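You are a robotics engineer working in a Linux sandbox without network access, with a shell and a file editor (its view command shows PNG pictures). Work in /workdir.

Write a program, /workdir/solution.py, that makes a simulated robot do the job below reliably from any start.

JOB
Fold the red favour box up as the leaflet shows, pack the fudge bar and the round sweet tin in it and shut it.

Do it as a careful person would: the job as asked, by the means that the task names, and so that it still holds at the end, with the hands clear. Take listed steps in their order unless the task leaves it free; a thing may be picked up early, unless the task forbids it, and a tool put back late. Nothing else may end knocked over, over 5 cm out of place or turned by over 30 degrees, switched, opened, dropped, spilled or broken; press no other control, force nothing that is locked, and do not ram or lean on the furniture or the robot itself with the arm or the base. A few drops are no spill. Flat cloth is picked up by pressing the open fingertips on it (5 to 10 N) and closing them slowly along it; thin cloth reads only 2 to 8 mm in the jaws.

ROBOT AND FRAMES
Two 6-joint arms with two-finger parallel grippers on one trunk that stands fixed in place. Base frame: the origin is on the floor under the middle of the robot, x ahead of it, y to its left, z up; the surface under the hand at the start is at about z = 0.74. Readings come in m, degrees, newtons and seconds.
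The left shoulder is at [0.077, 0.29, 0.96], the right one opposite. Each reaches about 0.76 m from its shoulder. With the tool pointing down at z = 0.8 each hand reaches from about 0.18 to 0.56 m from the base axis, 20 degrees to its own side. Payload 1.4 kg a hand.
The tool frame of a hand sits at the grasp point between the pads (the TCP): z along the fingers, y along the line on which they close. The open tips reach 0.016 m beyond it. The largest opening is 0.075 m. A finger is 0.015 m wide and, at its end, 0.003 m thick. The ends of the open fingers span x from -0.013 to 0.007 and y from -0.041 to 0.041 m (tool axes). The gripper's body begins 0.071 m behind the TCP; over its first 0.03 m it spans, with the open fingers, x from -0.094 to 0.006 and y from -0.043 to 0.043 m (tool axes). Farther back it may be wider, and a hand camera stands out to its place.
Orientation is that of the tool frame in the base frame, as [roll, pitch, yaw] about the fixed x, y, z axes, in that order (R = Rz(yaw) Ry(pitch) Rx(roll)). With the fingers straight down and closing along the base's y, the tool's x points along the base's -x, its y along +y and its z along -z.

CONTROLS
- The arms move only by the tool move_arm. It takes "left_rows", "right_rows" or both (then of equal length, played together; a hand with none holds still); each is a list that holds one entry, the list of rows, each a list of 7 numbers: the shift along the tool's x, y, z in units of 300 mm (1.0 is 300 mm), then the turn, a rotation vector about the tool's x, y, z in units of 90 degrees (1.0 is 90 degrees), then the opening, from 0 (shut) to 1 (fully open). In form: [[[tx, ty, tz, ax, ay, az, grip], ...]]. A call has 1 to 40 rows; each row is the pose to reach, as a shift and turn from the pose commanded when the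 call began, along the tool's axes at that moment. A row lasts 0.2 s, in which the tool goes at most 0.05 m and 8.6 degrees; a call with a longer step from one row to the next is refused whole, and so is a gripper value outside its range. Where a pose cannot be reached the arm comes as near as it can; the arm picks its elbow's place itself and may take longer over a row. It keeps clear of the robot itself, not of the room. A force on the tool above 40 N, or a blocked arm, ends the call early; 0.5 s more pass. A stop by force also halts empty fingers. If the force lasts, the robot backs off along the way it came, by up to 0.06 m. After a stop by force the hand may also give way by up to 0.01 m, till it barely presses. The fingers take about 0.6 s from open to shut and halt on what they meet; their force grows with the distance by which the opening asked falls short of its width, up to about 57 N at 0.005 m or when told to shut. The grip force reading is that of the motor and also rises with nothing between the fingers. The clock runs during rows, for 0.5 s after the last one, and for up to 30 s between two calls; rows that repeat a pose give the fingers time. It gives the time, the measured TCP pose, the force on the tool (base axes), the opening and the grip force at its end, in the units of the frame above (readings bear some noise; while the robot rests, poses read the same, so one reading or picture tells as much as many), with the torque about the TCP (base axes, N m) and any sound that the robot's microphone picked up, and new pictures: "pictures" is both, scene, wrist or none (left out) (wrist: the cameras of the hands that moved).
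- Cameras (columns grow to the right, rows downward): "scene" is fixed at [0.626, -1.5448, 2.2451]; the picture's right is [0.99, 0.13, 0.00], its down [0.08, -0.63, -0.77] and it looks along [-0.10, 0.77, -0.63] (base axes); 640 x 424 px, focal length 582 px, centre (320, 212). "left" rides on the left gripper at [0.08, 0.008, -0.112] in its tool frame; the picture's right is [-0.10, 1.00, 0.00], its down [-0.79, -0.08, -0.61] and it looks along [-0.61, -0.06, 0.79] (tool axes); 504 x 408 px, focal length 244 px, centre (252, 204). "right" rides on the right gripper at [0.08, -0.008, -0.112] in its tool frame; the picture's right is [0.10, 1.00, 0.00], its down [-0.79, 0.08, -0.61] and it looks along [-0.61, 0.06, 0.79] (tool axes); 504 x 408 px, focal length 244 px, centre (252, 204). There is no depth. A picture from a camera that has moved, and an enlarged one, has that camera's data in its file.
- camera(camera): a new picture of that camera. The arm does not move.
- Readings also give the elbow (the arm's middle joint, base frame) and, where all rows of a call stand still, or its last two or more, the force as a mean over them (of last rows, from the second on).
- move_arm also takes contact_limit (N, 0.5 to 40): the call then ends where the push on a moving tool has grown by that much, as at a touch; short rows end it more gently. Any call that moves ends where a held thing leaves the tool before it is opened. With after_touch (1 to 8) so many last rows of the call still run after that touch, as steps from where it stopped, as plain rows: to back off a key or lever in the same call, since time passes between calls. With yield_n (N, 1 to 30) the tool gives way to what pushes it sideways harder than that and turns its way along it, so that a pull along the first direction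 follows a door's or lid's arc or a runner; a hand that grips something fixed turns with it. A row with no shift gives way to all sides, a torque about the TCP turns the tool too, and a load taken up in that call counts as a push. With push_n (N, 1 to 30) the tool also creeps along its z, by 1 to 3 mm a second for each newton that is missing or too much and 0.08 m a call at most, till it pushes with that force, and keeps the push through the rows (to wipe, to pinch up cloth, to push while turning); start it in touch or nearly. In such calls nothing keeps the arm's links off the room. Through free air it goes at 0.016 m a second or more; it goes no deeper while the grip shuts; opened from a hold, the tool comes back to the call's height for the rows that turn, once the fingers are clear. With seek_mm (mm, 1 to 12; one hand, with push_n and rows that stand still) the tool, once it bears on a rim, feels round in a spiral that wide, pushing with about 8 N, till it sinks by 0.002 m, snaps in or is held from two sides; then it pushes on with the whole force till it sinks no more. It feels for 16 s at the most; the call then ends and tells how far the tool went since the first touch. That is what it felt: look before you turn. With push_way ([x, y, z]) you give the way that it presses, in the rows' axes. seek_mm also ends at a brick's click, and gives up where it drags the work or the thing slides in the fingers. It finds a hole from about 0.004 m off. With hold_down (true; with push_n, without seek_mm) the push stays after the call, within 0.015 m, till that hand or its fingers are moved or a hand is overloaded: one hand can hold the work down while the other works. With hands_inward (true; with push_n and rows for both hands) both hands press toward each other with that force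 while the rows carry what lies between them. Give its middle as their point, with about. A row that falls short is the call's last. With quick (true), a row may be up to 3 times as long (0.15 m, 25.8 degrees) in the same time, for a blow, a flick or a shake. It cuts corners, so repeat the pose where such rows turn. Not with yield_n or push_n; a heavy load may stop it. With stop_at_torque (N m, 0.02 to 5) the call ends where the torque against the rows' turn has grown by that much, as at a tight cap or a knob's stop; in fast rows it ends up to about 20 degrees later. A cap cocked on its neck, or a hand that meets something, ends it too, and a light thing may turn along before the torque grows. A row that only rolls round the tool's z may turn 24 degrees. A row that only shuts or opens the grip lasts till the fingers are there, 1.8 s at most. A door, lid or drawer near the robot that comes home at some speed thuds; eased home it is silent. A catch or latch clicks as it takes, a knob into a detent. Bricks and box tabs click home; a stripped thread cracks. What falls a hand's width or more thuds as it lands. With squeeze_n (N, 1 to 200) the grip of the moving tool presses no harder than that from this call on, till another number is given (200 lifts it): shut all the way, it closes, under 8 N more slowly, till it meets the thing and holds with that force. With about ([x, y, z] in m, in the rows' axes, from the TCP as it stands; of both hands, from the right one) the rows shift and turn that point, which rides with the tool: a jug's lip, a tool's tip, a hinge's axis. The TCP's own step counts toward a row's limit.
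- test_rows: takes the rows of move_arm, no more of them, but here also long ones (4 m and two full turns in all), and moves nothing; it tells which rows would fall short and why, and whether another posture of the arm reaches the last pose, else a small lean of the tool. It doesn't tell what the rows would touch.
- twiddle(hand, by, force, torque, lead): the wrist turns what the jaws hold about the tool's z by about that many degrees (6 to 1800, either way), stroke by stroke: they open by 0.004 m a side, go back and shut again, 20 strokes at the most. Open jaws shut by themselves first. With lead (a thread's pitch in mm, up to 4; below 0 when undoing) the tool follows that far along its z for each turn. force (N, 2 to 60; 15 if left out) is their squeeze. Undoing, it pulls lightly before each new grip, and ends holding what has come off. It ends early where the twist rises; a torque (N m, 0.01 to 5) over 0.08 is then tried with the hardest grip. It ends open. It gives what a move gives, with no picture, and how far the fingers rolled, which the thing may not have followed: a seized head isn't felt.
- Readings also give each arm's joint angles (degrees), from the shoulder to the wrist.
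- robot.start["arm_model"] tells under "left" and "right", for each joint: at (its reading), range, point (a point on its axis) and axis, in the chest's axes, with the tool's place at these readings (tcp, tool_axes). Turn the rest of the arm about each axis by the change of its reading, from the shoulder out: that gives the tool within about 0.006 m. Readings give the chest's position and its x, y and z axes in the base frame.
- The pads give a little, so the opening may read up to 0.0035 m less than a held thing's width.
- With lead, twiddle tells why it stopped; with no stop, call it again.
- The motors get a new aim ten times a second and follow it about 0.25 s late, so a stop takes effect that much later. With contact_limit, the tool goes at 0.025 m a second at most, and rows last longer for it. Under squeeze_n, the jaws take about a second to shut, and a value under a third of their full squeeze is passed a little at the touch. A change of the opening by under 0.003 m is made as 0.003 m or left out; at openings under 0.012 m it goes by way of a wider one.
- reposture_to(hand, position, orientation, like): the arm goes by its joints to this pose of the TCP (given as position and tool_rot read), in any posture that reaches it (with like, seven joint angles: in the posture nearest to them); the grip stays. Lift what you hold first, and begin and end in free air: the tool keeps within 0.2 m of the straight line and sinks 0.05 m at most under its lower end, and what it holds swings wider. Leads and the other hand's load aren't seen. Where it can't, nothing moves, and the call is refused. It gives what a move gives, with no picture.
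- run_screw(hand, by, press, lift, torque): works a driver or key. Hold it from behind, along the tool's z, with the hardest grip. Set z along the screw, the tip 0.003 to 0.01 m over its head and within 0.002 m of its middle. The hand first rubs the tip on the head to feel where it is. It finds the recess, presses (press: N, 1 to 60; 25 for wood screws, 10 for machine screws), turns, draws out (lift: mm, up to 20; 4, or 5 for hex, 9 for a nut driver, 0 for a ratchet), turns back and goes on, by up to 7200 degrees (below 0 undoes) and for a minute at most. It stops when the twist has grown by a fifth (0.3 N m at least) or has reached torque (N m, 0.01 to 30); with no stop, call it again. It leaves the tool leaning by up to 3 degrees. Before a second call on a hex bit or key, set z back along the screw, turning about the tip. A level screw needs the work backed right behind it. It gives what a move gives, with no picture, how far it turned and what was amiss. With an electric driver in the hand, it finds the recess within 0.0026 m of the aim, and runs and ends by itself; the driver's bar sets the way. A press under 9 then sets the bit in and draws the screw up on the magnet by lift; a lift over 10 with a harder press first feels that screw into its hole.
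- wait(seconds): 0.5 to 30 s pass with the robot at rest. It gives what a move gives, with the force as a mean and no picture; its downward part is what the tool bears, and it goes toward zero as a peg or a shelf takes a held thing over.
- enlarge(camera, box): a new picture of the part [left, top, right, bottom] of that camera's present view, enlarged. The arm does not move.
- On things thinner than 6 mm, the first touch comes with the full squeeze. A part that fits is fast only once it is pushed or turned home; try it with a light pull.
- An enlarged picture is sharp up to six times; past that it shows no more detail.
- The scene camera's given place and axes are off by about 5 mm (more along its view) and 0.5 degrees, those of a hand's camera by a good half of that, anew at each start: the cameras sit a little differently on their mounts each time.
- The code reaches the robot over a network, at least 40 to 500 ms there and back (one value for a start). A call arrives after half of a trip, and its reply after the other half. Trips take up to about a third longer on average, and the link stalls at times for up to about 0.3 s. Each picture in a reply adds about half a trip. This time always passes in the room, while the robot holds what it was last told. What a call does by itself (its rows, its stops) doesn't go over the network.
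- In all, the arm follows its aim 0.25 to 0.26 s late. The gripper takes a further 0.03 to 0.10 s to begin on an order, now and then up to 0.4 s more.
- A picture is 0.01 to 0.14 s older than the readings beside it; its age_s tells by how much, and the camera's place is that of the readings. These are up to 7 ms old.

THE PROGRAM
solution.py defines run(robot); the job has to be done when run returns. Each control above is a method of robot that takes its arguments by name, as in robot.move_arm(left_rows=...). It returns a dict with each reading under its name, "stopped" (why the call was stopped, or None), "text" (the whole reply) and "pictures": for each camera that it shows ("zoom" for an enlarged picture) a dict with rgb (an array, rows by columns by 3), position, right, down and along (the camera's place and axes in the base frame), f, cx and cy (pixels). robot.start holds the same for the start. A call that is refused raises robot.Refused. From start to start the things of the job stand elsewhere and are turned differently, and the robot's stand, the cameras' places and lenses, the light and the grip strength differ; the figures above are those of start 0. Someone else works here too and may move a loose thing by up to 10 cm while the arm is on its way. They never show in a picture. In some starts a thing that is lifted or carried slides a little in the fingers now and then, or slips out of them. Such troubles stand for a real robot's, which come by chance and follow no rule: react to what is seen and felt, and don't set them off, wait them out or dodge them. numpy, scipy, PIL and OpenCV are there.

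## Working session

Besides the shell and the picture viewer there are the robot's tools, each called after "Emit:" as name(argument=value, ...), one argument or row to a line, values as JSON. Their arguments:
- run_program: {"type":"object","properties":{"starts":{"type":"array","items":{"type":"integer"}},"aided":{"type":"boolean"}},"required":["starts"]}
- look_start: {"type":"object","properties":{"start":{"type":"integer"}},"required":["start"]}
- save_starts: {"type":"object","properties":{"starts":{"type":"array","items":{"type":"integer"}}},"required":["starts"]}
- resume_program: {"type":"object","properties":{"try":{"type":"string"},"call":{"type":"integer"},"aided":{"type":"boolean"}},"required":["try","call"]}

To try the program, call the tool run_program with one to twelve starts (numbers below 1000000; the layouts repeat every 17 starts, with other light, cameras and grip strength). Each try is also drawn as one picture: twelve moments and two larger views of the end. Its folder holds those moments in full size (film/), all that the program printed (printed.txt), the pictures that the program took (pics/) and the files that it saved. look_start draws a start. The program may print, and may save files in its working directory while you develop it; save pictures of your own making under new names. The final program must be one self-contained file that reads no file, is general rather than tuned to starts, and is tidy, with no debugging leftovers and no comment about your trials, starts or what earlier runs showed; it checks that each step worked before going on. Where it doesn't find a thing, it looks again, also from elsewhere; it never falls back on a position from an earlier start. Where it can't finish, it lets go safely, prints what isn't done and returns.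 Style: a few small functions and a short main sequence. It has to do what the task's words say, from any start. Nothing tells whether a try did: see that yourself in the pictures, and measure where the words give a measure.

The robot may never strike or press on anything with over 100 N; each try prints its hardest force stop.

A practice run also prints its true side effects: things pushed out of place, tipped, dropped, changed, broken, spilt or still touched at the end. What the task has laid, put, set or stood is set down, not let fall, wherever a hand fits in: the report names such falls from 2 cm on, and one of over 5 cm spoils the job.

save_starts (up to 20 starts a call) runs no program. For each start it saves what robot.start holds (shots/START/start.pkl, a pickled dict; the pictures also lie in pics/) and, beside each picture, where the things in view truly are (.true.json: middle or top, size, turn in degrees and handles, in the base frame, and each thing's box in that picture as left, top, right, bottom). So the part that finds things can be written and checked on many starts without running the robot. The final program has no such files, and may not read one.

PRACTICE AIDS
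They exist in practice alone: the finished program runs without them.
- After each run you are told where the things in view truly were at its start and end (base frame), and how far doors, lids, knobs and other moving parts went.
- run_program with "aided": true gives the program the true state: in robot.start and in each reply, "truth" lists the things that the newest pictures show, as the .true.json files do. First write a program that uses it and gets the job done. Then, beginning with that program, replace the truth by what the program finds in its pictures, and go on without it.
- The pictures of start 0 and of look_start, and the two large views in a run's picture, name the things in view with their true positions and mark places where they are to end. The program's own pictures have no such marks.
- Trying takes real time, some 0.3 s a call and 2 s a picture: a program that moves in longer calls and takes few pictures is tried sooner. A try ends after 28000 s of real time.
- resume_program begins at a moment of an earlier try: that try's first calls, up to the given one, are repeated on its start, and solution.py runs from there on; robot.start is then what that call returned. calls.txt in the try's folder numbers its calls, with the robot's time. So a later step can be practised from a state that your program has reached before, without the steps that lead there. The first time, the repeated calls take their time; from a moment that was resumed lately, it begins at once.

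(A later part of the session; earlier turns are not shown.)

```bash
cd /workdir/dev; python3 - <<'EOF'
s=open('exp.py').read()
s=s.replace("        first=cage(48,t0+5,1,32,22)\n","").replace("[first._replace(poses=pose(Z*(.012+.002*(48-l0)))@first.poses,panels=rig.panels(),force=0*Z),first]+[cage(*v) for v in((50,85,6,32,25),","[cage(l0,t0,0,27,off=15,w=.035),cage(l0,t0,1,27,w=.035),cage(48,t0+12,2,29,w=.035)]+[cage(*v) for v in((50,88,6,31,18),")
s=s.replace("for i,j in((1,2),(2,5),(5,7),(7,9),(9,11)): go(a,S,P,i,j,.008);a.shoot();show(a,j);j>2 and view(rig,(.5,-.3,.25))\n    go(a,S,P,11,13)","for i,j in((1,3),(3,6),(6,8),(8,10),(10,12)): go(a,S,P,i,j,.008);a.shoot();show(a,j);j>3 and view(rig,(.5,-.3,.25))\n    go(a,S,P,12,14)")
open('exp.py','w').write(s)
EOF
timeout 500 python3 go.py local 15 shut from=lower | cut -c1-190;python3 go.py real 15 lower,shut from=pack@045
```

```text
plan stop l
[[-6 -6 -6 -6]
 [ 4  4  4  4]
 [ 7  7  7  7]]
32  l tip 0 71 52 err 0 1 0 F 0 0 0 w-1.8/48 [418 167 -0 -52 0] Lf-/bw=0
plan shut r
[[-2 -2 -3  0  0 -1 -3 -4 -1  4  6  6  7  8]
 [-5 -5 -5 -3 -3 -4 -5 -6 -4 -1  0  0  0  0]
 [ 9  9  8  9  9  9  8  7  9  9  8  8  7  6]]
35 3 r tip 0 -48 143 err 0 -4 -2 F 0 -3 3 w35.0/0 [419 168 -0 -52 0] fw:91 l:49 tf:62 Lf-/bw=2 Rf+/tf=5
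37 6 r tip 0 -24 113 err 0 -5 -4 F 1 -8 5 w32.7/3 [424 172 0 -53 0] l:55 tf:117 Lf-/bw=8 Rf+/tf=9 Rf-/l=4
39 8 r tip -2 -30 79 err -2 2 -1 F 0 -7 2 w37.8/2 [425 173 -0 -53 0] l:73 tf:122 Lf-/bw=7 Rf+/tf=9
41 10 r tip 0 -43 82 err 0 3 1 F 0 0 4 w55.0/0 [420 168 -0 -53 0] fw:84 tf:97 Lf-/bw=6 Rf+/tf=7 Rf-/l=7
43 12 r tip 2 -49 61 err 2 1 -3 F 0 0 11 w60.0/0 [419 167 -0 -53 0] fw:88 l:91 tf:88 Rf-/l=11
47  r tip 0 -51 105 err 0 0 1 F 0 0 0 w60.0/0 [419 167 -0 -53 0] fw:90 Rf-/l=11
MARK shut 47 t=100 [419 167 -0 -53 0] fw:90 bw:91 l:91 tf:89 rfe:90 rbe:90 row:89 rwt:89 riw:91 rlw:88 lfe:90 lbe:90 low:89 lwt:89 liw:91 llw:88
 real 10s
resume try 045_start15 call 272
```

Emit:
resume_program(
  try="045_start15",
  call=272,
  aided=true,
)

```text
start 15: the program ran to its end; ended at 615 s after 34 calls; force stops 0; side effects: favour lid is still touched; picture: runs/048_start15/film.png
truly, at the start (base frame, m): red favour box middle [0.346, 0.249, 0.741], turned -38.0 degrees; fudge bar middle [0.623, -0.015, 0.758], turned -164.0 degrees; red favour box inside top [0.348, 0.252, 0.743], turned -38.0 degrees; round sweet tin middle [0.645, -0.118, 0.759], turned -168.0 degrees; water jug middle [0.531, -0.629, 0.865], turned 135.0 degrees; red favour box left outer wall middle [0.235, 0.335, 0.741], turned to 0.0 degrees (shut 90.0, open 0.0); red favour box front wall middle [0.286, 0.171, 0.741], turned to 0.0 degrees (shut 90.0, open 0.0); red favour box left front ear middle [0.18, 0.254, 0.741], turned to -0.0 degrees (shut 90.0, open 0.0); red favour box left wall top middle [0.206, 0.357, 0.741], turned to 0.0 degrees (shut 90.0, open 0.0); red favour box back wall middle [0.407, 0.327, 0.741], turned to -0.0 degrees (shut 90.0, open 0.0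); red favour box left back ear middle [0.299, 0.409, 0.741], turned to 0.0 degrees (shut 90.0, open 0.0); red favour box left inner wall middle [0.178, 0.379, 0.741], turned to 0.0 degrees (shut 90.0, open 0.0); red favour box right outer wall middle [0.457, 0.163, 0.741], turned to 0.0 degrees (shut 90.0, open 0.0); red favour box right front ear middle [0.393, 0.089, 0.741], turned to -0.0 degrees (shut 90.0, open 0.0); red favour box right back ear middle [0.513, 0.244, 0.741], turned to 0.0 degrees (shut 90.0, open 0.0); red favour box lid middle [0.466, 0.404, 0.741], turned to 0.0 degrees (shut 90.0, open 0.0)
truly, at the end (base frame, m): red favour box middle [0.426, 0.178, 0.741], turned -55.0 degrees; fudge bar middle [0.407, 0.211, 0.752], turned -151.0 degrees; red favour box inside top [0.43, 0.18, 0.743], turned -55.0 degrees; round sweet tin middle [0.647, -0.12, 0.759], turned -168.0 degrees; red favour box tuck flap middle [0.358, 0.131, 0.844], turned to 41.1 degrees (shut 90.0, open 0.0); red favour box back wall middle [0.481, 0.215, 0.774], turned to 91.2 degrees (shut 90.0, open 0.0); red favour box lid middle [0.43, 0.18, 0.83], turned to 67.3 degrees (shut 90.0, open 0.0); red favour box front wall middle [0.372, 0.14, 0.774], turned to 90.7 degrees (shut 90.0, open 0.0); red favour box right lid wing middle [0.477, 0.094, 0.808], turned to 88.6 degrees (shut 90.0, open 0.0); red favour box left lid wing middle [0.367, 0.255, 0.808], turned to 90.0 degrees (shut 90.0, open 0.0); red favour box left wall top middle [0.367, 0.264, 0.807], turned to 80.7 degrees (shut 90.0, open 0.0); red favour box right wall top middle [0.486, 0.091, 0.806], turned to 90.5 degrees (shut 90.0, open 0.0); red favour box right front ear middle [0.456, 0.071, 0.772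], turned to 89.6 degrees (shut 90.0, open 0.0); red favour box left outer wall middle [0.365, 0.267, 0.774], turned to 89.7 degrees (shut 90.0, open 0.0); red favour box right inner wall middle [0.484, 0.094, 0.774], turned to 88.9 degrees (shut 90.0, open 0.0); red favour box right outer wall middle [0.488, 0.088, 0.774], turned to 89.6 degrees (shut 90.0, open 0.0)
truly, parts that move: red favour box left outer wall turns from 90 (shut) to 0 (open) degrees: 0 at the start, 0 to 89.7 on the way, 89.7 at the end; red favour box front wall turns from 90 (shut) to 0 (open) degrees: 0 at the start, 0 to 91 on the way, 90.7 at the end; red favour box left front ear turns from 90 (shut) to 0 (open) degrees: -0 at the start, -0 to -0 on the way, -0 at the end; red favour box left wall top turns from 90 (shut) to 0 (open) degrees: 0 at the start, 0 to 80.7 on the way, 80.7 at the end; red favour box back wall turns from 90 (shut) to 0 (open) degrees: -0 at the start, -0 to 91.2 on the way, 91.2 at the end; red favour box left back ear turns from 90 (shut) to 0 (open) degrees: 0 at the start, 0 to 0 on the way, 0 at the end; red favour box left inner wall turns from 90 (shut) to 0 (open) degrees: 0 at the start, 0 to 98.6 on the way, 98.6 at the end; red favour box right outer wall turns from 90 (shut) to 0 (open) degrees: 0 at the start, 0 to 89.6 on the way, 89.6 at the end
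```

```bash
cd /workdir; W=170 dev/last.sh 2 .7
```

```text
/workdir/runs/048_start15
plan lower r 1:c14
[[ 5  5  2  4  5  3  3  5  4  2]
 [-5 -5 -5 -4 -3 -3 -3 -3 -4 -5]
 [ 7  7  8  8  8  9  9  8  8  8]]
275 3 r tip -3 28 197 err -3 1 -1 F -1 3 7 w0.0/38 [414 170 -0 -53 0] bw:91 l:11 tf:55 
277 4 r tip 1 1 185 err 1 3 -1 F 0 6 3 w0.0/38 [412 168 -0 -53 0] l:24 
279 5 r tip 0 -29 167 err 0 2 1 F 1 -3 3 w0.0/39 [410 166 -0 -54 0] l:40 tf:53 
281 7 r tip -1 -74 77 err -1 -2 -2 F -2 3 1 w0.0/38 [410 166 -0 -54 0] l:86 rlw:89 
283 10 r tip 0 -20 190 err 0 1 0 F 2 -5 -1 w0.0/39 [414 168 -0 -53 0] l:47 
MARK lower 284 t=566 [414 168 -0 -53 0] fw:90 bw:91 l:47 tf:53 rfe:90 rbe:90 row:90 rwt:91 riw:88 rlw:88 lfe:90 lbe:90 low:90 lwt:81 liw:99 llw:90
plan stop l
[[-7 -7 -7 -7]
 [ 4  4  4  4]
 [ 7  7  7  7]]
286  l tip -2 70 50 err -2 0 -2 F 2 4 -1 w0.0/38 [414 168 -0 -53 0] 
plan shut r
[[-3 -3 -3  0  0 -1 -2 -4 -2  2  4  4  5  6]
 [-5 -5 -5 -3 -3 -4 -5 -6 -4 -1  0  0  0  0]
 [ 8  8  8  9  9  9  8  7  9 10  9  9  9  8]]
289 3 r tip 0 -51 142 err 0 -6 -6 F -2 3 2 w35.1/0 [415 168 -0 -53 0] l:53 tf:61 
291 6 r tip 1 -31 109 err 1 -12 -8 F -2 -1 3 w32.7/3 [424 175 1 -54 1] l:66 tf:91 
  NOTE 293 stopped in row 1 (right hand): the held thing left the tool; the commanded pose is now the measured one
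295 8 r tip -3 -30 80 err -3 2 0 F 1 -4 2 w39.0/1 [434 183 -0 -56 0] l:81 tf:80 
298 10 r tip 0 -40 82 err 0 6 1 F 1 -4 1 w54.1/0 [429 180 -0 -55 0] l:79 tf:53 
301 12 r tip 0 -46 68 err 0 5 3 F 1 -1 18 w60.0/0 [428 179 -0 -55 0] l:87 tf:38 
306  r tip 3 -61 108 err 0 6 4 F 0 2 -1 w60.2/0 [426 178 -0 -55 0] l:67 tf:41 
MARK shut 306 t=615 [426 178 -0 -55 0] fw:91 bw:91 l:67 tf:41 rfe:90 rbe:90 row:90 rwt:90 riw:89 rlw:89 lfe:90 lbe:90 low:90 lwt:81 liw:99 llw:90
```

View /workdir/pics/z.png

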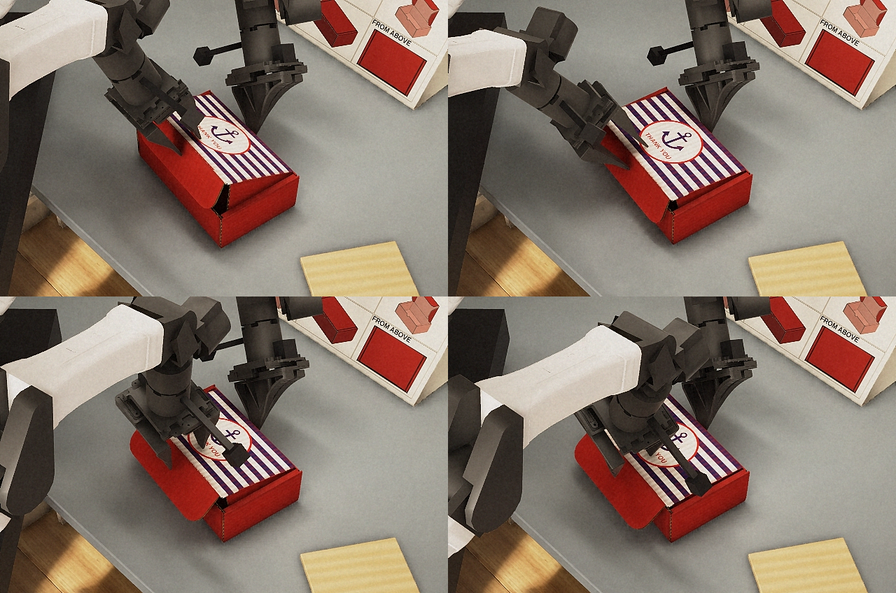

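```bash
cd /workdir/dev; python3 - <<'EOF'
s=open('exp.py').read()
s=s.replace("(40,4,2),(60,4,2),(80,4,2))]+[touch(rig,c,xy,{'lid':l},0,o) for l,o in((60,0),(45,3),(35,15))]","(35,4,2),(45,4,2),(54,4,2))]+[touch(rig,c,xy,{'lid':l},0,o) for l,o in((40,0),(25,3),(20,15))]").replace("for i,j in((1,3),(3,4),(4,5),(5,7),(7,10)):","for i,j in((1,7),(7,10)):").replace("tang('lid')<25","tang('lid')<15")
s=s.replace("[cage(l0,t0,0,27,off=15,w=.035),cage(l0,t0,1,27,w=.035),cage(48,t0+12,2,29,w=.035)]+[cage(*v) for v in((50,88,6,31,18),(50,108,8,32,28),(52,124,9,32,32),(62,124,9,32,34),(73,118,9,32,36))]",
"[cage(l0,t0,0,off=15,w=.035),cage(l0,t0,1,w=.035),cage(38,t0+8,2,w=.035),cage(40,88,6,w=.035)]+[cage(*v) for v in((41,110,8,32,18),(42,130,9,32,26),(58,128,9,32,32),(73,120,9,32,36))]")
s=s.replace("go(a,S,P,i,j,.008);a.shoot();show(a,j);j>3 and","go(a,S,P,i,j,.008);j==6 and (show(a),a.trim());a.shoot();show(a,j);j>3 and")
open('exp.py','w').write(s)
EOF
timeout 500 python3 go.py local 15 lower,shut from=w6 | cut -c1-190;python3 go.py real 15 lower,shut from=pack@045
```

```text
plan lower r
[[ 0  0 -2 -2 -2 -2 -2 -2 -3 -3]
 [-6 -6 -6 -6 -6 -6 -6 -6 -7 -7]
 [ 8  8  8  8  8  8  8  8  7  7]]
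21 7 r tip 0 -58 133 err 0 -1 -1 F 0 0 1 w-1.8/47 [415 166 -0 -52 0] fw:90 bw:91 l:53 tf:58 rfe:90 rbe:90 row:89 rwt:88 riw:92 rlw:88 lfe:90 lbe:90 low:89 lwt:88 liw:92 llw:88 Rf-/tf=6
23 10 r tip 0 8 206 err 0 -1 -1 F 0 0 0 w-1.8/48 [417 167 -0 -52 0] l:20 Rf-/tf=3
MARK lower 24 t=47 [417 167 -0 -52 0] fw:90 bw:91 l:20 tf:57 rfe:90 rbe:90 row:89 rwt:88 riw:92 rlw:88 lfe:90 lbe:90 low:89 lwt:88 liw:92 llw:88
plan stop l
[[-6 -6 -6 -6]
 [ 4  4  4  4]
 [ 7  7  7  7]]
26  l tip 0 70 52 err 0 0 0 F 0 0 0 w-1.8/48 [417 167 -0 -52 0] 
plan shut r
[[ 2  1 -2 -2 -1 -1 -2 -4 -2  3  6  6  6  7]
 [-5 -5 -5 -5 -5 -5 -5 -6 -4 -1  0  0  0  0]
 [ 9  9  9  9  9  9  8  7  9  9  8  8  8  7]]
29 3 r tip 0 -36 165 err 0 -3 -2 F 0 -2 3 w35.0/0 [418 168 -0 -52 0] l:37 tf:65 Lf-/bw=1 Rf+/tf=5
30  r tip 1 -17 134 err 1 -8 0 F 0 -12 11 w27.6/0 [426 173 25 -52 22] l:71 tf:69 Lf-/bw=12 Rf+/tf=6 Rf-/tf=12
32 6 r tip 1 -12 132 err 1 -3 -2 F 0 -13 11 w27.6/0 [428 174 29 -52 26] l:74 Lf-/bw=13 Rf+/tf=8 Rf-/tf=11
34 8 r tip -4 -34 74 err -4 -3 -6 F -1 -9 1 w36.9/3 [432 180 3 -54 2] l:80 tf:84 Lf-/bw=14 Rf+/tf=11 Rf-/tf=14 Rf-/l=4
36 10 r tip 0 -46 80 err 0 0 -1 F 0 0 2 w55.0/0 [422 171 -0 -52 0] l:77 tf:57 Lf-/bw=8 Rf+/tf=10 Rf-/l=3
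38 12 r tip 1 -49 67 err 1 1 3 F 2 -2 18 w59.9/1 [422 171 -0 -52 0] l:87 tf:52 Lf-/bw=2 Rf-/l=18
42  r tip 2 -50 106 err -1 1 2 F 0 0 1 w60.0/0 [416 168 -0 -53 0] l:63 Lf-/bw=2 Rf-/l=18 Rf+/tf=1
MARK shut 42 t=96 [416 168 -0 -53 0] fw:91 bw:91 l:63 tf:53 rfe:90 rbe:90 row:89 rwt:89 riw:91 rlw:88 lfe:90 lbe:90 low:89 lwt:89 liw:91 llw:88
 real 14s
resume try 045_start15 call 272
```

```bash
cd /workdir/dev; cat >> exp.py <<'EOF'
def pin(a,s,y=-.02,n=24):
    rig=a.rig;B=rig.box;e=ATTITUDES[:,:3,:3]@EDGE@B[:3,:3];A=ATTITUDES[(s*e[:,0]>.7)&(e[:,2]>0)&(e[:,2]<.35)];pt=(-.009,0,.011)
    P=pose(apply(B,(s*.106,y,.067)))@A@pose(np.negative(pt));c=a.strain(Step(P,rig.panels(),-10*Z,0,False))[1].sum(0);T=P[c.argmin()];print('pin',c.min(),(T[:3,:3]@EDGE@B[:3,:3]).round(2),(-T[:3,2]@B[:3,:3]).round(2))
    a.travel(pose(.012*Z+s*.01*B[:3,0])@T,jaws=0);a.move([pose(.008*Z)@T]);a.trim();a.move([T,T],force=[0*Z,-n*Z],point=pt);show(a,'pin',pt)
def st_shut(rig):
    a,b=rig.right,rig.left;c='tuck flap';sync(rig);B=rig.box;t0=rig.tracker.angle(c);l0=rig.tracker.angle('lid');x=-.02
    def make(sg):
        def cage(l,t,n,v=None,off=0,slope=25,w=.05,u=32):
            P=rig.panels({c:t,'lid':l});p=apply(P[c],np.array((x*1000,260.7+u,-1.4-off))/1000);q=apply(P['lid'],(x,.2607-v/1000,-.0014)) if v else p+w*B[:3,:3]@(0,cos(slope),sin(slope))
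            r=(apply(inv(B),p)-(0,.0665,.065))*(0,1,1)
            return finger(p,unit(q-p),norm(q-p),0,P,B[:3,:3]@(np.cross(X,r)*.2/(r@r)-n*unit(r))*(n>0),sg)
        def top(l,t,n,slope,w,off=0):
            P=rig.panels({c:t,'lid':l});return finger(apply(P['lid'],(x,.224,-.0014-off)),-B[:3,:3]@(0,cos(slope),sin(slope)),w,0,P,-n*Z,-sg)
        return ([cage(l0,t0,0,off=15,slope=35),cage(l0,t0,1,slope=35),cage(38,t0+8,2),cage(41,85,6),cage(43,105,7,w=.042),cage(45,126,8,28),cage(58,126,8,32),cage(73,118,8,36)]
            +[top(*v) for v in((75,101,3,22,.045),(78,98,3,5,.055),(90,90,5,0,.06),(90,90,14,0,.06),(90,90,0,0,.06),(90,90,0,0,.06,.04))])
    pin(b,-1)
    S,P=either(a,make,'shut');dirs(rig,P);a.travel(P[0],jaws=S[0].jaws)
    for i,j in((1,3),(3,5),(5,6),(6,8),(8,10),(10,12)): go(a,S,P,i,j,.008);j==5 and (show(a),a.trim());a.shoot();show(a,j);j>5 and view(rig,(.5,-.3,.25))
    go(a,S,P,12,14);off(b);rig.call('wait',seconds=20);look(a);show(a)
EOF
timeout 500 python3 go.py local 15 shut from=lower | cut -c1-190;python3 go.py real 15 lower,shut from=pack@045
```

```text
pin 0.9629752981710278 [-0.9  0.5  0.2] [-0.3  0.7  0.7]
28 pin l tip -104 -19 68 err 2 1 1 F -1 0 25 w-1.9/46 [418 167 0 -52 0] lwt:92 liw:88 Lf-/llw=1 Lf-/lwt=21 Lf+/lwt=3
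plan shut r
[[ 1  0  0  0  0 -1 -3 -4 -2  3  5  5  5  6]
 [-6 -6 -4 -4 -4 -4 -5 -6 -4 -1  0  0  0  0]
 [ 8  8  9  9  9  9  8  7  9  9  9  9  9  8]]
31 3 r tip -20 -25 170 err 0 0 1 F 0 -1 4 w50.0/0 [418 167 -0 -52 0] l:35 tf:64 llw:96 Lf-/llw=3 Lf+/lwt=3 Lf-/lwt=25 Rf+/tf=4
32  r tip -20 -20 142 err 0 4 2 F 0 -3 5 w42.0/0 [418 167 -0 -52 0] l:39 tf:102 Rf+/tf=6 Lf-/llw=3 Lf+/lwt=1 Lf-/lwt=26
34 5 r tip -20 -21 140 err 0 2 0 F 1 -1 4 w42.0/0 [418 167 -0 -52 0] Rf+/tf=6 Lf-/llw=3 Lf+/lwt=0 Lf-/lwt=26
36 6 r tip -20 -18 133 err 0 2 4 F 0 -5 8 w30.4/5 [418 167 -0 -52 0] bw:85 l:51 tf:110 llw:97 Rf+/tf=7 Lf-/llw=3 Lf-/lwt=26 Rf-/l=8
38 8 r tip -20 -32 93 err 0 7 13 F -2 -7 8 w38.0/4 [419 167 -0 -52 0] l:71 tf:115 llw:103 Rf-/l=7 Rf+/tf=10 Lf-/llw=7 Lf-/lwt=30
40 10 r tip -19 -44 89 err 1 9 8 F 1 0 10 w55.1/1 [419 167 -0 -51 0] l:77 tf:96 llw:110 Rf-/l=11 Rf+/tf=8 Lf-/llw=8 Lf-/lwt=32 Lf+/llw=2
42 12 r tip -19 -45 88 err 1 12 24 F 8 -6 41 w59.8/2 [419 167 0 -51 0] l:79 tf:95 lwt:94 liw:86 Rf-/l=42 Lf+/llw=12 Lf-/llw=40 Lf-/lwt=65 Lf+/lwt=6
46  r tip -26 -60 105 err 0 0 1 F 0 0 0 w60.0/0 [423 163 0 -52 0] fw:86 bw:86 l:76 lwt:92 llw:90 Rf-/l=42 Lf+/llw=12 Lf-/llw=40 Lf+/lwt=6 Lf-/lwt=64
MARK shut 46 t=102 [423 163 0 -52 0] fw:86 bw:86 l:76 tf:94 rfe:89 rbe:89 row:89 rwt:89 riw:91 rlw:88 lfe:89 lbe:89 low:89 lwt:92 liw:87 llw:90
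 real 12s
resume try 045_start15 call 272
```

```bash
cd /workdir/dev; python3 - <<'EOF'
s=open('exp.py').read()
s=s.replace("    pin(b,-1)\n","").replace(";x=-.02\n",";x=0\n").replace("j==5 and (show(a),a.trim());a.shoot();show(a,j);j>5","j==5 and (show(a),a.trim());a.shoot();show(a,j);j==3 and brace(b);j>5")
s+='''
def brace(b):
    rig=b.rig;sync(rig);B=rig.box;A=tips_at((0,0,-CARD/2));hand=BALL_LINK==6
    balls=BALL_CENTRE[hand]@A[:,:3,:3].transpose(0,2,1)+A[:,None,:3,3]-np.outer(BALL_RADIUS[hand],Y)
    first=balls[np.arange(len(A)),(balls[...,1]+(balls[...,2]>.066)).argmin(1)]
    A[:,:2,3]+=(0,.066)-first[:,:2];P=B@A[(first[:,2]>.04)&(A[:,1,3]+TIP*A[:,1,2]>.076)]
    c=b.strain(Step(P,rig.panels(moved=pose(-.01*B[:3,1])),-10*Z,0,False))[1];T=P[c.sum(0).argmin()];print('brace',c[:,c.sum(0).argmin()],T[:3,:3].T@B[:3,:3])
    b.travel(pose(.02*B[:3,1]+.02*Z)@T,jaws=0);b.move([pose(.008*B[:3,1]+.006*Z)@T,pose(.005*Z)@T]);b.trim();b.move([T,T],force=[0*Z,-18*Z]);show(b,'braced')
'''
open('exp.py','w').write(s)
EOF
timeout 500 python3 go.py local 15 shut from=lower | cut -c1-190;python3 go.py real 15 lower,shut from=pack@045
```

```text
plan shut r
[[ 1  1  1  0  0  0 -2 -4 -2  2  4  4  5  6]
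 [-6 -6 -4 -4 -4 -4 -5 -6 -4 -1  0  0  0  0]
 [ 8  8  9  9  9  9  8  7  9 10  9  9  9  8]]
27 3 r tip 1 -27 168 err 1 -2 -1 F 0 -1 2 w50.0/0 [417 167 -0 -52 0] l:37 tf:63 Rf+/tf=4
brace [0.1 0.  0. ] [[-0.9  0.3 -0.4]
 [ 0.4  0.9 -0.1]
 [ 0.4 -0.2 -0.9]]
31 braced l tip -16 85 0 err 1 3 1 F -1 0 25 w-1.8/47 [417 167 -0 -52 0] Rf+/tf=3 Lf-mid/bw=8 Lf+/T=25
32  r tip 1 -23 139 err 1 0 0 F 1 -4 4 w42.1/1 [417 168 -0 -52 0] l:40 tf:100 Lf+/T=25 Rf+/tf=7 Lf-mid/bw=3
34 5 r tip 1 -23 139 err 1 0 0 F 1 -4 4 w42.1/1 [417 168 -0 -52 0] Lf+/T=24 Lf-mid/bw=3 Rf+/tf=6
36 6 r tip 1 -21 129 err 1 0 0 F 1 -7 6 w30.1/2 [417 168 -0 -52 0] l:45 tf:121 Lf+/T=24 Lf-mid/bw=4 Rf+/tf=9 Rf-/l=1
38 8 r tip -1 -35 85 err -1 4 5 F 0 -7 4 w37.9/4 [418 168 -0 -52 0] l:68 tf:123 Lf+/T=23 Lf-mid/bw=8 Rf+/tf=9 Rf-/l=4
40 10 r tip -1 -50 83 err -1 3 1 F 0 0 4 w55.0/0 [413 165 -0 -52 0] fw:84 l:74 tf:97 Lf+/T=27 Lf-mid/bw=8 Rf-/l=8 Rf+/tf=6
42 12 r tip 1 -57 61 err 1 0 -4 F -1 0 10 w60.0/0 [412 164 -0 -52 0] fw:88 l:91 tf:88 Lf+/T=25 Rf-/l=10
46  r tip 1 -52 105 err 0 0 1 F 0 0 0 w60.0/0 [412 164 -0 -52 0] fw:90 Lf+/T=25 Rf-/l=10
MARK shut 46 t=99 [412 164 -0 -52 0] fw:90 bw:91 l:91 tf:89 rfe:90 rbe:90 row:89 rwt:89 riw:91 rlw:88 lfe:90 lbe:90 low:89 lwt:89 liw:91 llw:88
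 real 9s
resume try 045_start15 call 272
```

Emit:
resume_program(
  try="045_start15",
  call=272,
  aided=true,
)

```text
start 15: the program ran to its end; ended at 572 s after 12 calls; force stops 0; side effects: favour flap is still touched; picture: runs/049_start15/film.png
truly, at the start (base frame, m): red favour box middle [0.346, 0.249, 0.741], turned -38.0 degrees; fudge bar middle [0.623, -0.015, 0.758], turned -164.0 degrees; red favour box inside top [0.348, 0.252, 0.743], turned -38.0 degrees; round sweet tin middle [0.645, -0.118, 0.759], turned -168.0 degrees; water jug middle [0.531, -0.629, 0.865], turned 135.0 degrees; red favour box left outer wall middle [0.235, 0.335, 0.741], turned to 0.0 degrees (shut 90.0, open 0.0); red favour box front wall middle [0.286, 0.171, 0.741], turned to 0.0 degrees (shut 90.0, open 0.0); red favour box left front ear middle [0.18, 0.254, 0.741], turned to -0.0 degrees (shut 90.0, open 0.0); red favour box left wall top middle [0.206, 0.357, 0.741], turned to 0.0 degrees (shut 90.0, open 0.0); red favour box back wall middle [0.407, 0.327, 0.741], turned to -0.0 degrees (shut 90.0, open 0.0); red favour box left back ear middle [0.299, 0.409, 0.741], turned to 0.0 degrees (shut 90.0, open 0.0); red favour box left inner wall middle [0.178, 0.379, 0.741], turned to 0.0 degrees (shut 90.0, open 0.0); red favour box right outer wall middle [0.457, 0.163, 0.741], turned to 0.0 degrees (shut 90.0, open 0.0); red favour box right front ear middle [0.393, 0.089, 0.741], turned to -0.0 degrees (shut 90.0, open 0.0); red favour box right back ear middle [0.513, 0.244, 0.741], turned to 0.0 degrees (shut 90.0, open 0.0); red favour box lid middle [0.466, 0.404, 0.741], turned to 0.0 degrees (shut 90.0, open 0.0)
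truly, at the end (base frame, m): red favour box middle [0.416, 0.172, 0.741], turned -53.0 degrees; fudge bar middle [0.396, 0.201, 0.752], turned -147.0 degrees; red favour box inside top [0.419, 0.174, 0.743], turned -53.0 degrees; round sweet tin middle [0.647, -0.12, 0.759], turned -168.0 degrees; red favour box tuck flap middle [0.38, 0.144, 0.9], turned to 65.0 degrees (shut 90.0, open 0.0); red favour box back wall middle [0.468, 0.212, 0.774], turned to 91.0 degrees (shut 90.0, open 0.0); red favour box lid middle [0.435, 0.186, 0.857], turned to 38.3 degrees (shut 90.0, open 0.0); red favour box left inner wall middle [0.354, 0.252, 0.776], turned to 98.6 degrees (shut 90.0, open 0.0); red favour box left outer wall middle [0.35, 0.258, 0.774], turned to 89.6 degrees (shut 90.0, open 0.0); red favour box left wall top middle [0.352, 0.255, 0.807], turned to 80.7 degrees (shut 90.0, open 0.0); red favour box right lid wing middle [0.479, 0.096, 0.842], turned to 87.1 degrees (shut 90.0, open 0.0); red favour box left lid wing middle [0.36, 0.251, 0.842], turned to 90.1 degrees (shut 90.0, open 0.0); red favour box front wall middle [0.363, 0.131, 0.774], turned to 89.7 degrees (shut 90.0, open 0.0); red favour box right wall top middle [0.479, 0.088, 0.806], turned to 90.8 degrees (shut 90.0, open 0.0); red favour box right inner wall middle [0.477, 0.091, 0.774], turned to 88.5 degrees (shut 90.0, open 0.0); red favour box right outer wall middle [0.481, 0.085, 0.774], turned to 89.6 degrees (shut 90.0, open 0.0)
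truly, parts that move: red favour box left outer wall turns from 90 (shut) to 0 (open) degrees: 0 at the start, 0 to 89.6 on the way, 89.6 at the end; red favour box front wall turns from 90 (shut) to 0 (open) degrees: 0 at the start, 0 to 89.7 on the way, 89.7 at the end; red favour box left front ear turns from 90 (shut) to 0 (open) degrees: -0 at the start, -0 to -0 on the way, -0 at the end; red favour box left wall top turns from 90 (shut) to 0 (open) degrees: 0 at the start, 0 to 80.7 on the way, 80.7 at the end; red favour box back wall turns from 90 (shut) to 0 (open) degrees: -0 at the start, -0 to 91.2 on the way, 91 at the end; red favour box left back ear turns from 90 (shut) to 0 (open) degrees: 0 at the start, 0 to 0 on the way, 0 at the end; red favour box left inner wall turns from 90 (shut) to 0 (open) degrees: 0 at the start, 0 to 98.6 on the way, 98.6 at the end; red favour box right outer wall turns from 90 (shut) to 0 (open) degrees: 0 at the start, 0 to 89.6 on the way, 89.6 at the end
```

```bash
cd /workdir; W=170 dev/last.sh 3 .6
```

```text
/workdir/runs/049_start15
plan lower r 1:c14
[[ 5  5  2  4  4  4  4  4  5  5]
 [-5 -5 -5 -4 -4 -4 -4 -4 -5 -5]
 [ 7  7  8  8  8  8  8  8  7  7]]
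275 7 r tip -1 -54 137 err -1 -2 -2 F -1 4 2 w0.0/38 [414 170 -0 -53 0] bw:91 l:57 tf:55 rlw:88 
277 10 r tip -1 15 208 err -1 0 0 F 0 -2 -1 w0.0/38 [416 172 -0 -53 0] l:28 tf:53 rlw:86 
MARK lower 278 t=563 [416 172 -0 -53 0] fw:90 bw:91 l:28 tf:53 rfe:90 rbe:90 row:90 rwt:91 riw:88 rlw:86 lfe:90 lbe:90 low:90 lwt:81 liw:99 llw:90
plan shut r
[[ 1  0  1  0  0  0 -2 -4 -2  2  4  4  4  6]
 [-6 -6 -4 -4 -4 -4 -5 -6 -4 -1  0  0  0  0]
 [ 8  8  9  9  9  9  8  7  9 10  9  9  9  8]]
281 3 r tip 0 -24 171 err 0 1 0 F 1 -3 0 w50.2/0 [416 172 -0 -53 0] l:38 tf:65 
brace [0.1 0.  0. ] [[-0.9  0.3 -0.4]
 [ 0.4  0.9 -0.1]
 [ 0.4 -0.2 -0.9]]
  NOTE 283 left hand out of reach, approached as far as the arm can: row 1 (row 1: the arm would meet the other arm; short by 0.005 m and 0.0 degrees)
<run_path>.Failed: the left hand was stopped on its way
283  l tip -21 94 10 err 0 0 0 F 1 3 -1 w0.0/39 [416 172 -0 -53 0] 
283  r tip 0 -25 171 err 0 0 -1 F 0 0 2 w50.2/0 [416 172 -0 -53 0] 
```

View /workdir/pics/z.png

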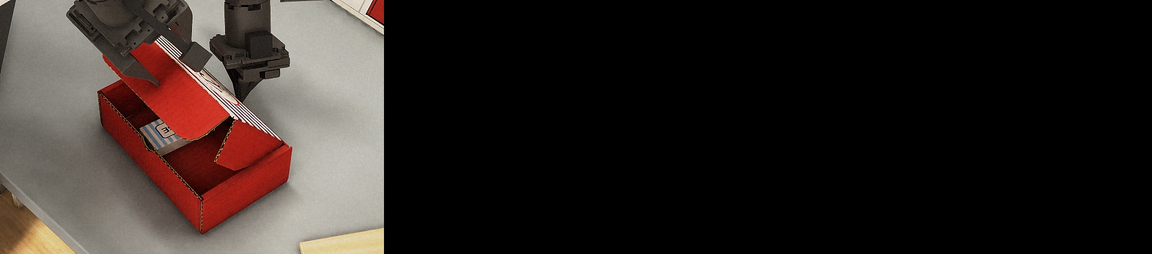

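```bash
cd /workdir; ls runs/049_start15 runs/049_start15/film | tr '\n' ' '; tail -2 runs/049_start15/calls.txt | cut -c1-300; cat dev/base.py; grep -l "meet the other" runs/*/log.txt
```

```text
runs/049_start15: calls.txt film film.png log.txt mark_lower.pkl pics printed.txt shot275.pkl shot277.pkl shot278.pkl shot281.pkl solution.py z1.png  runs/049_start15/film: 00_546s.png 01_546s.png 02_546s.png 03_546s.png 04_546s.png 05_546s.png 06_572s.png 07_572s.png 08_572s.png 09_572s.png 10_572s.png 11_572s.png 283 572.3 s move_arm
284 572.4 s enlarge
import os;os.environ['OPENBLAS_NUM_THREADS']='1'
import glob,util,pickle,sys
for _f in sorted(glob.glob('/workdir/dev/src/*.py')): exec(compile(open(_f).read(),_f,'exec'))
np.set_printoptions(precision=1,suppress=True,linewidth=200)
LAY=[(*b['centre'][:2],b['yaw']) for s in range(17) for b in [util.truth(s)['red favour box']]]
def boxpose(x,y,yaw): return pose((x,y,TABLE+CARD/2),yaw*Z)
def margin(hand,T,w=0):
    q=joints_for(hand,T);b=hull(link_poses(hand,q),w)
    return min((q-LOWEST).min(),(HIGHEST-q).min()),(norm(b-b.clip(*BEAM),axis=1)-BALL_RADIUS).min()
runs/010_start9/log.txt
runs/015_start13/log.txt
runs/022_start15/log.txt
runs/044_start15/log.txt
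runs/049_start15/log.txt
```

View /workdir/runs/049_start15/film/11_572s.png

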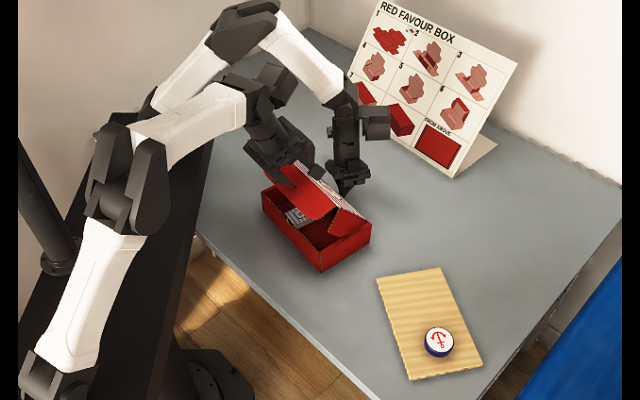

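```bash
cd /tmp; cat > /tmp/g1.py <<'EOF'
import sys;sys.path.insert(0,'/workdir/dev')
exec(open('/workdir/runs/049_start15/solution.py').read())
rig=restore(None,pickle.load(open('/workdir/runs/049_start15/mark_lower.pkl','rb')))
qr=pickle.load(open('/workdir/runs/049_start15/shot281.pkl','rb'))['shot'][1]
B=rig.box;R=np.array([[-0.9,0.3,-0.4],[0.4,0.9,-0.1],[0.4,-0.2,-0.9]]).T;A=ATTITUDES[norm(ATTITUDES[:,:3,:3]-R,axis=(1,2)).argmin()]
ql=rig.left.solve(B@tips_at((-.021,.094,.01),A))
for n,f in(('read',link_poses),('true',rig.tracker.links)):
    a,b=hull(f('left',ql),0),hull(f('right',qr),.05);d=cdist(a,b)-BALL_RADIUS-BALL_RADIUS[:,None];i,j=np.unravel_index(d.argmin(),d.shape);print(n,d.min()*1000,BALL_LINK[[i,j]],BALL_CENTRE[[i,j]]*1000)
print(ql,qr,rig.tracker.state[ERRORS['left']][6:12],rig.tracker.state[ERRORS['right']][6:12])
EOF
python3 g1.py; cat log.txt
```

```text
read 44.032608447996175 [2 3] [[-60.    0.  108.3]
 [-60.    0.   74. ]]
true 43.334353589080294 [2 3] [[-60.    0.  108.3]
 [-60.    0.   74. ]]
[-3.5 45.2 91.2 39.9 21.5 70. ] [ 58.8  46.6  54.1  51.6   0.8 -71.2] [-0.2 -0.1 -0.  -1.   2.3 -1.7] [0.1 0.  0.3 1.4 1.9 1.6]
```

```bash
cd /workdir/dev; python3 - <<'EOF'
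s=open('src/c_motion.py').read()
s=s.replace("hard = [(cdist(balls, others) - BALL_RADIUS[big]).min(1) - 0.015,","hard = [(cdist(balls, others) - (BALL_RADIUS + BALL_BERTH)[big]).min(1) - np.resize(BALL_BERTH, len(balls)),")
s=s.replace("BALL_MARGIN = np","BALL_BERTH = np.where(BALL_LINK < 4, 0.024, 0.009)\nBALL_MARGIN = np")
open('src/c_motion.py','w').write(s)
EOF
timeout 500 python3 go.py local 15 shut from=lower | cut -c1-190 | grep -v '^ \[\|^\[\[' | cut -c1-110;python3 go.py real 15 shut from=lower@049
```

```text
plan shut r
27 3 r tip 1 -27 168 err 1 -2 -1 F 0 -1 2 w50.0/0 [417 167 -0 -52 0] l:37 tf:63 Rf+/tf=4
brace [0.3 1.5 0. ] [[ 0.6 -0.6 -0.6]
31 braced l tip -121 174 1 err 2 2 2 F 1 1 26 w-1.9/47 [416 166 -0 -52 0] Rf+/tf=4 Lcamera/bw=7 Lf-/T=25
32  r tip 1 -23 140 err 1 0 0 F 1 -4 5 w42.1/1 [416 166 -0 -52 0] l:39 tf:103 Lf-/T=26 Lcamera/bw=4 Rf+/tf=7
34 5 r tip 1 -23 139 err 1 0 0 F 1 -4 4 w42.1/1 [416 166 -0 -52 0] Lf-/T=26 Lcamera/bw=3 Rf+/tf=6
36 6 r tip 0 -22 129 err 0 -1 -1 F 0 -6 6 w30.1/2 [416 166 0 -53 0] l:44 tf:123 Lf-/T=27 Lcamera/bw=5 Rf+/tf=9
38 8 r tip -1 -32 89 err -1 7 9 F 0 -6 5 w38.0/4 [416 166 -0 -53 0] l:64 tf:128 Lf-/T=28 Lcamera/bw=8 Rf+/tf=9
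40 10 r tip 0 -50 82 err 0 3 1 F 0 0 4 w55.0/0 [412 163 -0 -53 0] fw:84 l:74 tf:97 Lf-/T=28 Lcamera/bw=6 Rf-/l
42 12 r tip 1 -57 61 err 1 1 -4 F -1 0 10 w60.0/0 [411 161 -0 -53 0] fw:88 l:91 tf:88 Lf-/T=24 Rf-/l=10
46  r tip 0 -49 105 err 0 0 1 F 0 0 0 w60.0/0 [410 161 -0 -53 0] fw:90 Lf-/T=25 Rf-/l=10
MARK shut 46 t=99 [410 161 -0 -53 0] fw:90 bw:91 l:91 tf:89 rfe:90 rbe:90 row:89 rwt:89 riw:91 rlw:88 lfe:90 l
 real 9s
resume try 049_start15 call 278
```

```bash
cd /workdir/dev; python3 - <<'EOF'
s=open('exp.py').read()
s=s.replace("hand=BALL_LINK==6","hand=BALL_SIDE!=0").replace(";x=0\n",";x=.02\n").replace("A[:,:2,3]+=(0,.066)","A[:,:2,3]+=(.01,.066)")
open('exp.py','w').write(s)
EOF
timeout 500 python3 go.py local 15 shut from=lower | cut -c1-190 | grep -v '^\[\[' | cut -c1-150;python3 go.py real 15 shut from=lower@049
```

```text
plan shut r
 [-6 -6 -4 -4 -4 -4 -5 -6 -4 -1  0  0  0  0]
 [ 8  8  9  9  9  9  8  8  9 10  9  9  9  8]]
27 3 r tip 21 -27 168 err 1 -2 -1 F 0 -1 2 w50.0/0 [417 167 -0 -52 0] l:37 tf:62 Rf+/tf=4
brace [0.3 0.  9. ] [[-0.6  0.5 -0.6]
 [ 0.6  0.8 -0. ]
 [ 0.5 -0.4 -0.8]]
31 braced l tip 10 85 0 err 0 3 2 F -1 0 25 w-1.8/47 [417 167 -0 -52 0] Rf+/tf=3 Lf-mid/bw=1 Lf+/T=11 Lf-/T=15
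32  r tip 21 -24 138 err 1 -1 -1 F 2 -4 4 w42.1/1 [417 168 -0 -52 0] l:41 tf:99 Lf+/T=11 Lf-/T=15 Rf+/tf=7 Lf-mid/bw=3
34 5 r tip 20 -24 139 err 0 -1 -1 F 1 -4 4 w42.1/1 [417 168 -0 -52 0] Lf+/T=10 Lf-/T=14 Lf-mid/bw=3 Rf+/tf=6
36 6 r tip 20 -21 129 err 0 -1 0 F 0 -6 6 w30.1/2 [418 168 -0 -52 0] l:45 tf:120 Lf+/T=10 Lf-/T=14 Lf-mid/bw=4 Rf+/tf=9
38 8 r tip 19 -35 85 err -1 5 5 F 0 -7 4 w37.9/4 [418 168 -0 -52 0] l:67 tf:123 Lf+/T=12 Lf-/T=13 Lf-mid/bw=11 Rf+/tf=9 Rf-/l=5
40 10 r tip 19 -50 82 err -1 3 1 F 0 0 4 w55.0/0 [414 165 -0 -53 0] fw:84 l:74 tf:97 Lf+/T=14 Lf-/T=14 Lf-mid/bw=10 Rf-/l=7 Rf+/tf=6
42 12 r tip 21 -57 61 err 1 0 -3 F -1 0 10 w60.0/0 [413 163 -0 -53 0] fw:88 l:91 tf:88 Lf+/T=13 Lf-/T=14 Rf-/l=10
46  r tip 21 -52 105 err 0 0 1 F 0 0 0 w60.0/0 [413 163 -0 -53 0] fw:90 Lf+/T=13 Lf-/T=14 Rf-/l=10
MARK shut 46 t=101 [413 163 -0 -53 0] fw:90 bw:91 l:91 tf:89 rfe:90 rbe:90 row:89 rwt:89 riw:91 rlw:88 lfe:90 lbe:90 low:89 lwt:89 liw:91 llw:88
 real 9s
resume try 049_start15 call 278
```

Emit:
resume_program(
  try="049_start15",
  call=278,
  aided=true,
)

```text
start 15: the program ran to its end; ended at 615 s after 26 calls; force stops 0; side effects: none; picture: runs/050_start15/film.png
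truly, at the start (base frame, m): red favour box middle [0.346, 0.249, 0.741], turned -38.0 degrees; fudge bar middle [0.623, -0.015, 0.758], turned -164.0 degrees; red favour box inside top [0.348, 0.252, 0.743], turned -38.0 degrees; round sweet tin middle [0.645, -0.118, 0.759], turned -168.0 degrees; water jug middle [0.531, -0.629, 0.865], turned 135.0 degrees; red favour box left outer wall middle [0.235, 0.335, 0.741], turned to 0.0 degrees (shut 90.0, open 0.0); red favour box front wall middle [0.286, 0.171, 0.741], turned to 0.0 degrees (shut 90.0, open 0.0); red favour box left front ear middle [0.18, 0.254, 0.741], turned to -0.0 degrees (shut 90.0, open 0.0); red favour box left wall top middle [0.206, 0.357, 0.741], turned to 0.0 degrees (shut 90.0, open 0.0); red favour box back wall middle [0.407, 0.327, 0.741], turned to -0.0 degrees (shut 90.0, open 0.0); red favour box left back ear middle [0.299, 0.409, 0.741], turned to 0.0 degrees (shut 90.0, open 0.0); red favour box left inner wall middle [0.178, 0.379, 0.741], turned to 0.0 degrees (shut 90.0, open 0.0); red favour box right outer wall middle [0.457, 0.163, 0.741], turned to 0.0 degrees (shut 90.0, open 0.0); red favour box right front ear middle [0.393, 0.089, 0.741], turned to -0.0 degrees (shut 90.0, open 0.0); red favour box right back ear middle [0.513, 0.244, 0.741], turned to 0.0 degrees (shut 90.0, open 0.0); red favour box lid middle [0.466, 0.404, 0.741], turned to 0.0 degrees (shut 90.0, open 0.0)
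truly, at the end (base frame, m): red favour box middle [0.416, 0.172, 0.741], turned -53.0 degrees; fudge bar middle [0.395, 0.202, 0.752], turned -147.0 degrees; red favour box inside top [0.419, 0.175, 0.743], turned -53.0 degrees; round sweet tin middle [0.647, -0.12, 0.759], turned -168.0 degrees; red favour box back wall middle [0.468, 0.212, 0.774], turned to 91.2 degrees (shut 90.0, open 0.0); red favour box lid middle [0.416, 0.172, 0.804], turned to 90.9 degrees (shut 90.0, open 0.0); red favour box front wall middle [0.362, 0.132, 0.774], turned to 89.2 degrees (shut 90.0, open 0.0); red favour box tuck flap middle [0.365, 0.133, 0.773], turned to 88.8 degrees (shut 90.0, open 0.0); red favour box right wall top middle [0.48, 0.089, 0.806], turned to 90.7 degrees (shut 90.0, open 0.0); red favour box right front ear middle [0.45, 0.066, 0.773], turned to 89.6 degrees (shut 90.0, open 0.0); red favour box right lid wing middle [0.475, 0.095, 0.78], turned to 89.1 degrees (shut 90.0, open 0.0); red favour box right inner wall middle [0.477, 0.092, 0.774], turned to 88.6 degrees (shut 90.0, open 0.0); red favour box left lid wing middle [0.356, 0.249, 0.78], turned to 90.1 degrees (shut 90.0, open 0.0); red favour box right outer wall middle [0.482, 0.086, 0.774], turned to 89.6 degrees (shut 90.0, open 0.0); red favour box left inner wall middle [0.354, 0.253, 0.776], turned to 98.6 degrees (shut 90.0, open 0.0); red favour box left wall top middle [0.352, 0.256, 0.807], turned to 80.7 degrees (shut 90.0, open 0.0)
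truly, parts that move: red favour box left outer wall turns from 90 (shut) to 0 (open) degrees: 0 at the start, 0 to 89.7 on the way, 89.6 at the end; red favour box front wall turns from 90 (shut) to 0 (open) degrees: 0 at the start, 0 to 89.8 on the way, 89.2 at the end; red favour box left front ear turns from 90 (shut) to 0 (open) degrees: -0 at the start, -0 to -0 on the way, -0 at the end; red favour box left wall top turns from 90 (shut) to 0 (open) degrees: 0 at the start, 0 to 80.7 on the way, 80.7 at the end; red favour box back wall turns from 90 (shut) to 0 (open) degrees: -0 at the start, -0 to 91.2 on the way, 91.2 at the end; red favour box left back ear turns from 90 (shut) to 0 (open) degrees: 0 at the start, 0 to 0 on the way, 0 at the end; red favour box left inner wall turns from 90 (shut) to 0 (open) degrees: 0 at the start, 0 to 98.6 on the way, 98.6 at the end; red favour box right outer wall turns from 90 (shut) to 0 (open) degrees: 0 at the start, 0 to 89.6 on the way, 89.6 at the end
```

```bash
cd /workdir; W=170 dev/last.sh 3 .6
```

```text
/workdir/runs/050_start15
plan shut r
[[ 1  1  2  1  1  0 -2 -3 -2  2  4  4  4  6]
 [-6 -6 -4 -4 -4 -4 -5 -6 -4 -1  0  0  0  0]
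 [ 8  8  9  9  9  9  8  8  9 10  9  9  9  8]]
281 3 r tip 22 -25 171 err 2 0 0 F 2 -5 0 w50.2/0 [416 172 -0 -53 0] l:37 tf:67 
brace [0.3 0.  0. ] [[-0.6  0.5 -0.6]
 [ 0.6  0.8 -0. ]
 [ 0.5 -0.4 -0.8]]
285 braced l tip 8 81 -3 err -2 -1 -1 F 0 1 20 w0.0/38 [416 172 -0 -53 0] tf:65 
286  r tip 23 -28 136 err 3 -4 -4 F 0 -3 4 w42.6/1 [416 172 -0 -52 0] l:46 tf:99 rlw:88 
288 5 r tip 20 -23 141 err 0 1 1 F 2 -5 2 w42.6/0 [416 172 -0 -52 0] l:42 tf:103 
290 6 r tip 22 -21 131 err 2 -1 1 F 2 -9 5 w28.7/4 [416 172 -0 -52 0] l:46 tf:123 
293 8 r tip 20 -36 87 err 0 3 6 F 2 -8 4 w37.1/3 [416 172 -0 -52 0] l:70 
296 10 r tip 20 -46 82 err 0 7 1 F 1 -4 2 w55.1/1 [415 172 -0 -53 0] l:77 tf:100 
299 12 r tip 21 -52 62 err 1 6 -2 F -1 2 13 w61.2/0 [416 172 -0 -53 0] l:91 tf:89 
304  r tip 20 -58 107 err 0 1 3 F 0 -1 0 w61.2/0 [416 172 -0 -53 0] 
MARK shut 304 t=615 [416 172 -0 -53 0] fw:89 bw:91 l:91 tf:89 rfe:90 rbe:90 row:90 rwt:91 riw:89 rlw:89 lfe:90 lbe:90 low:90 lwt:81 liw:99 llw:90
```

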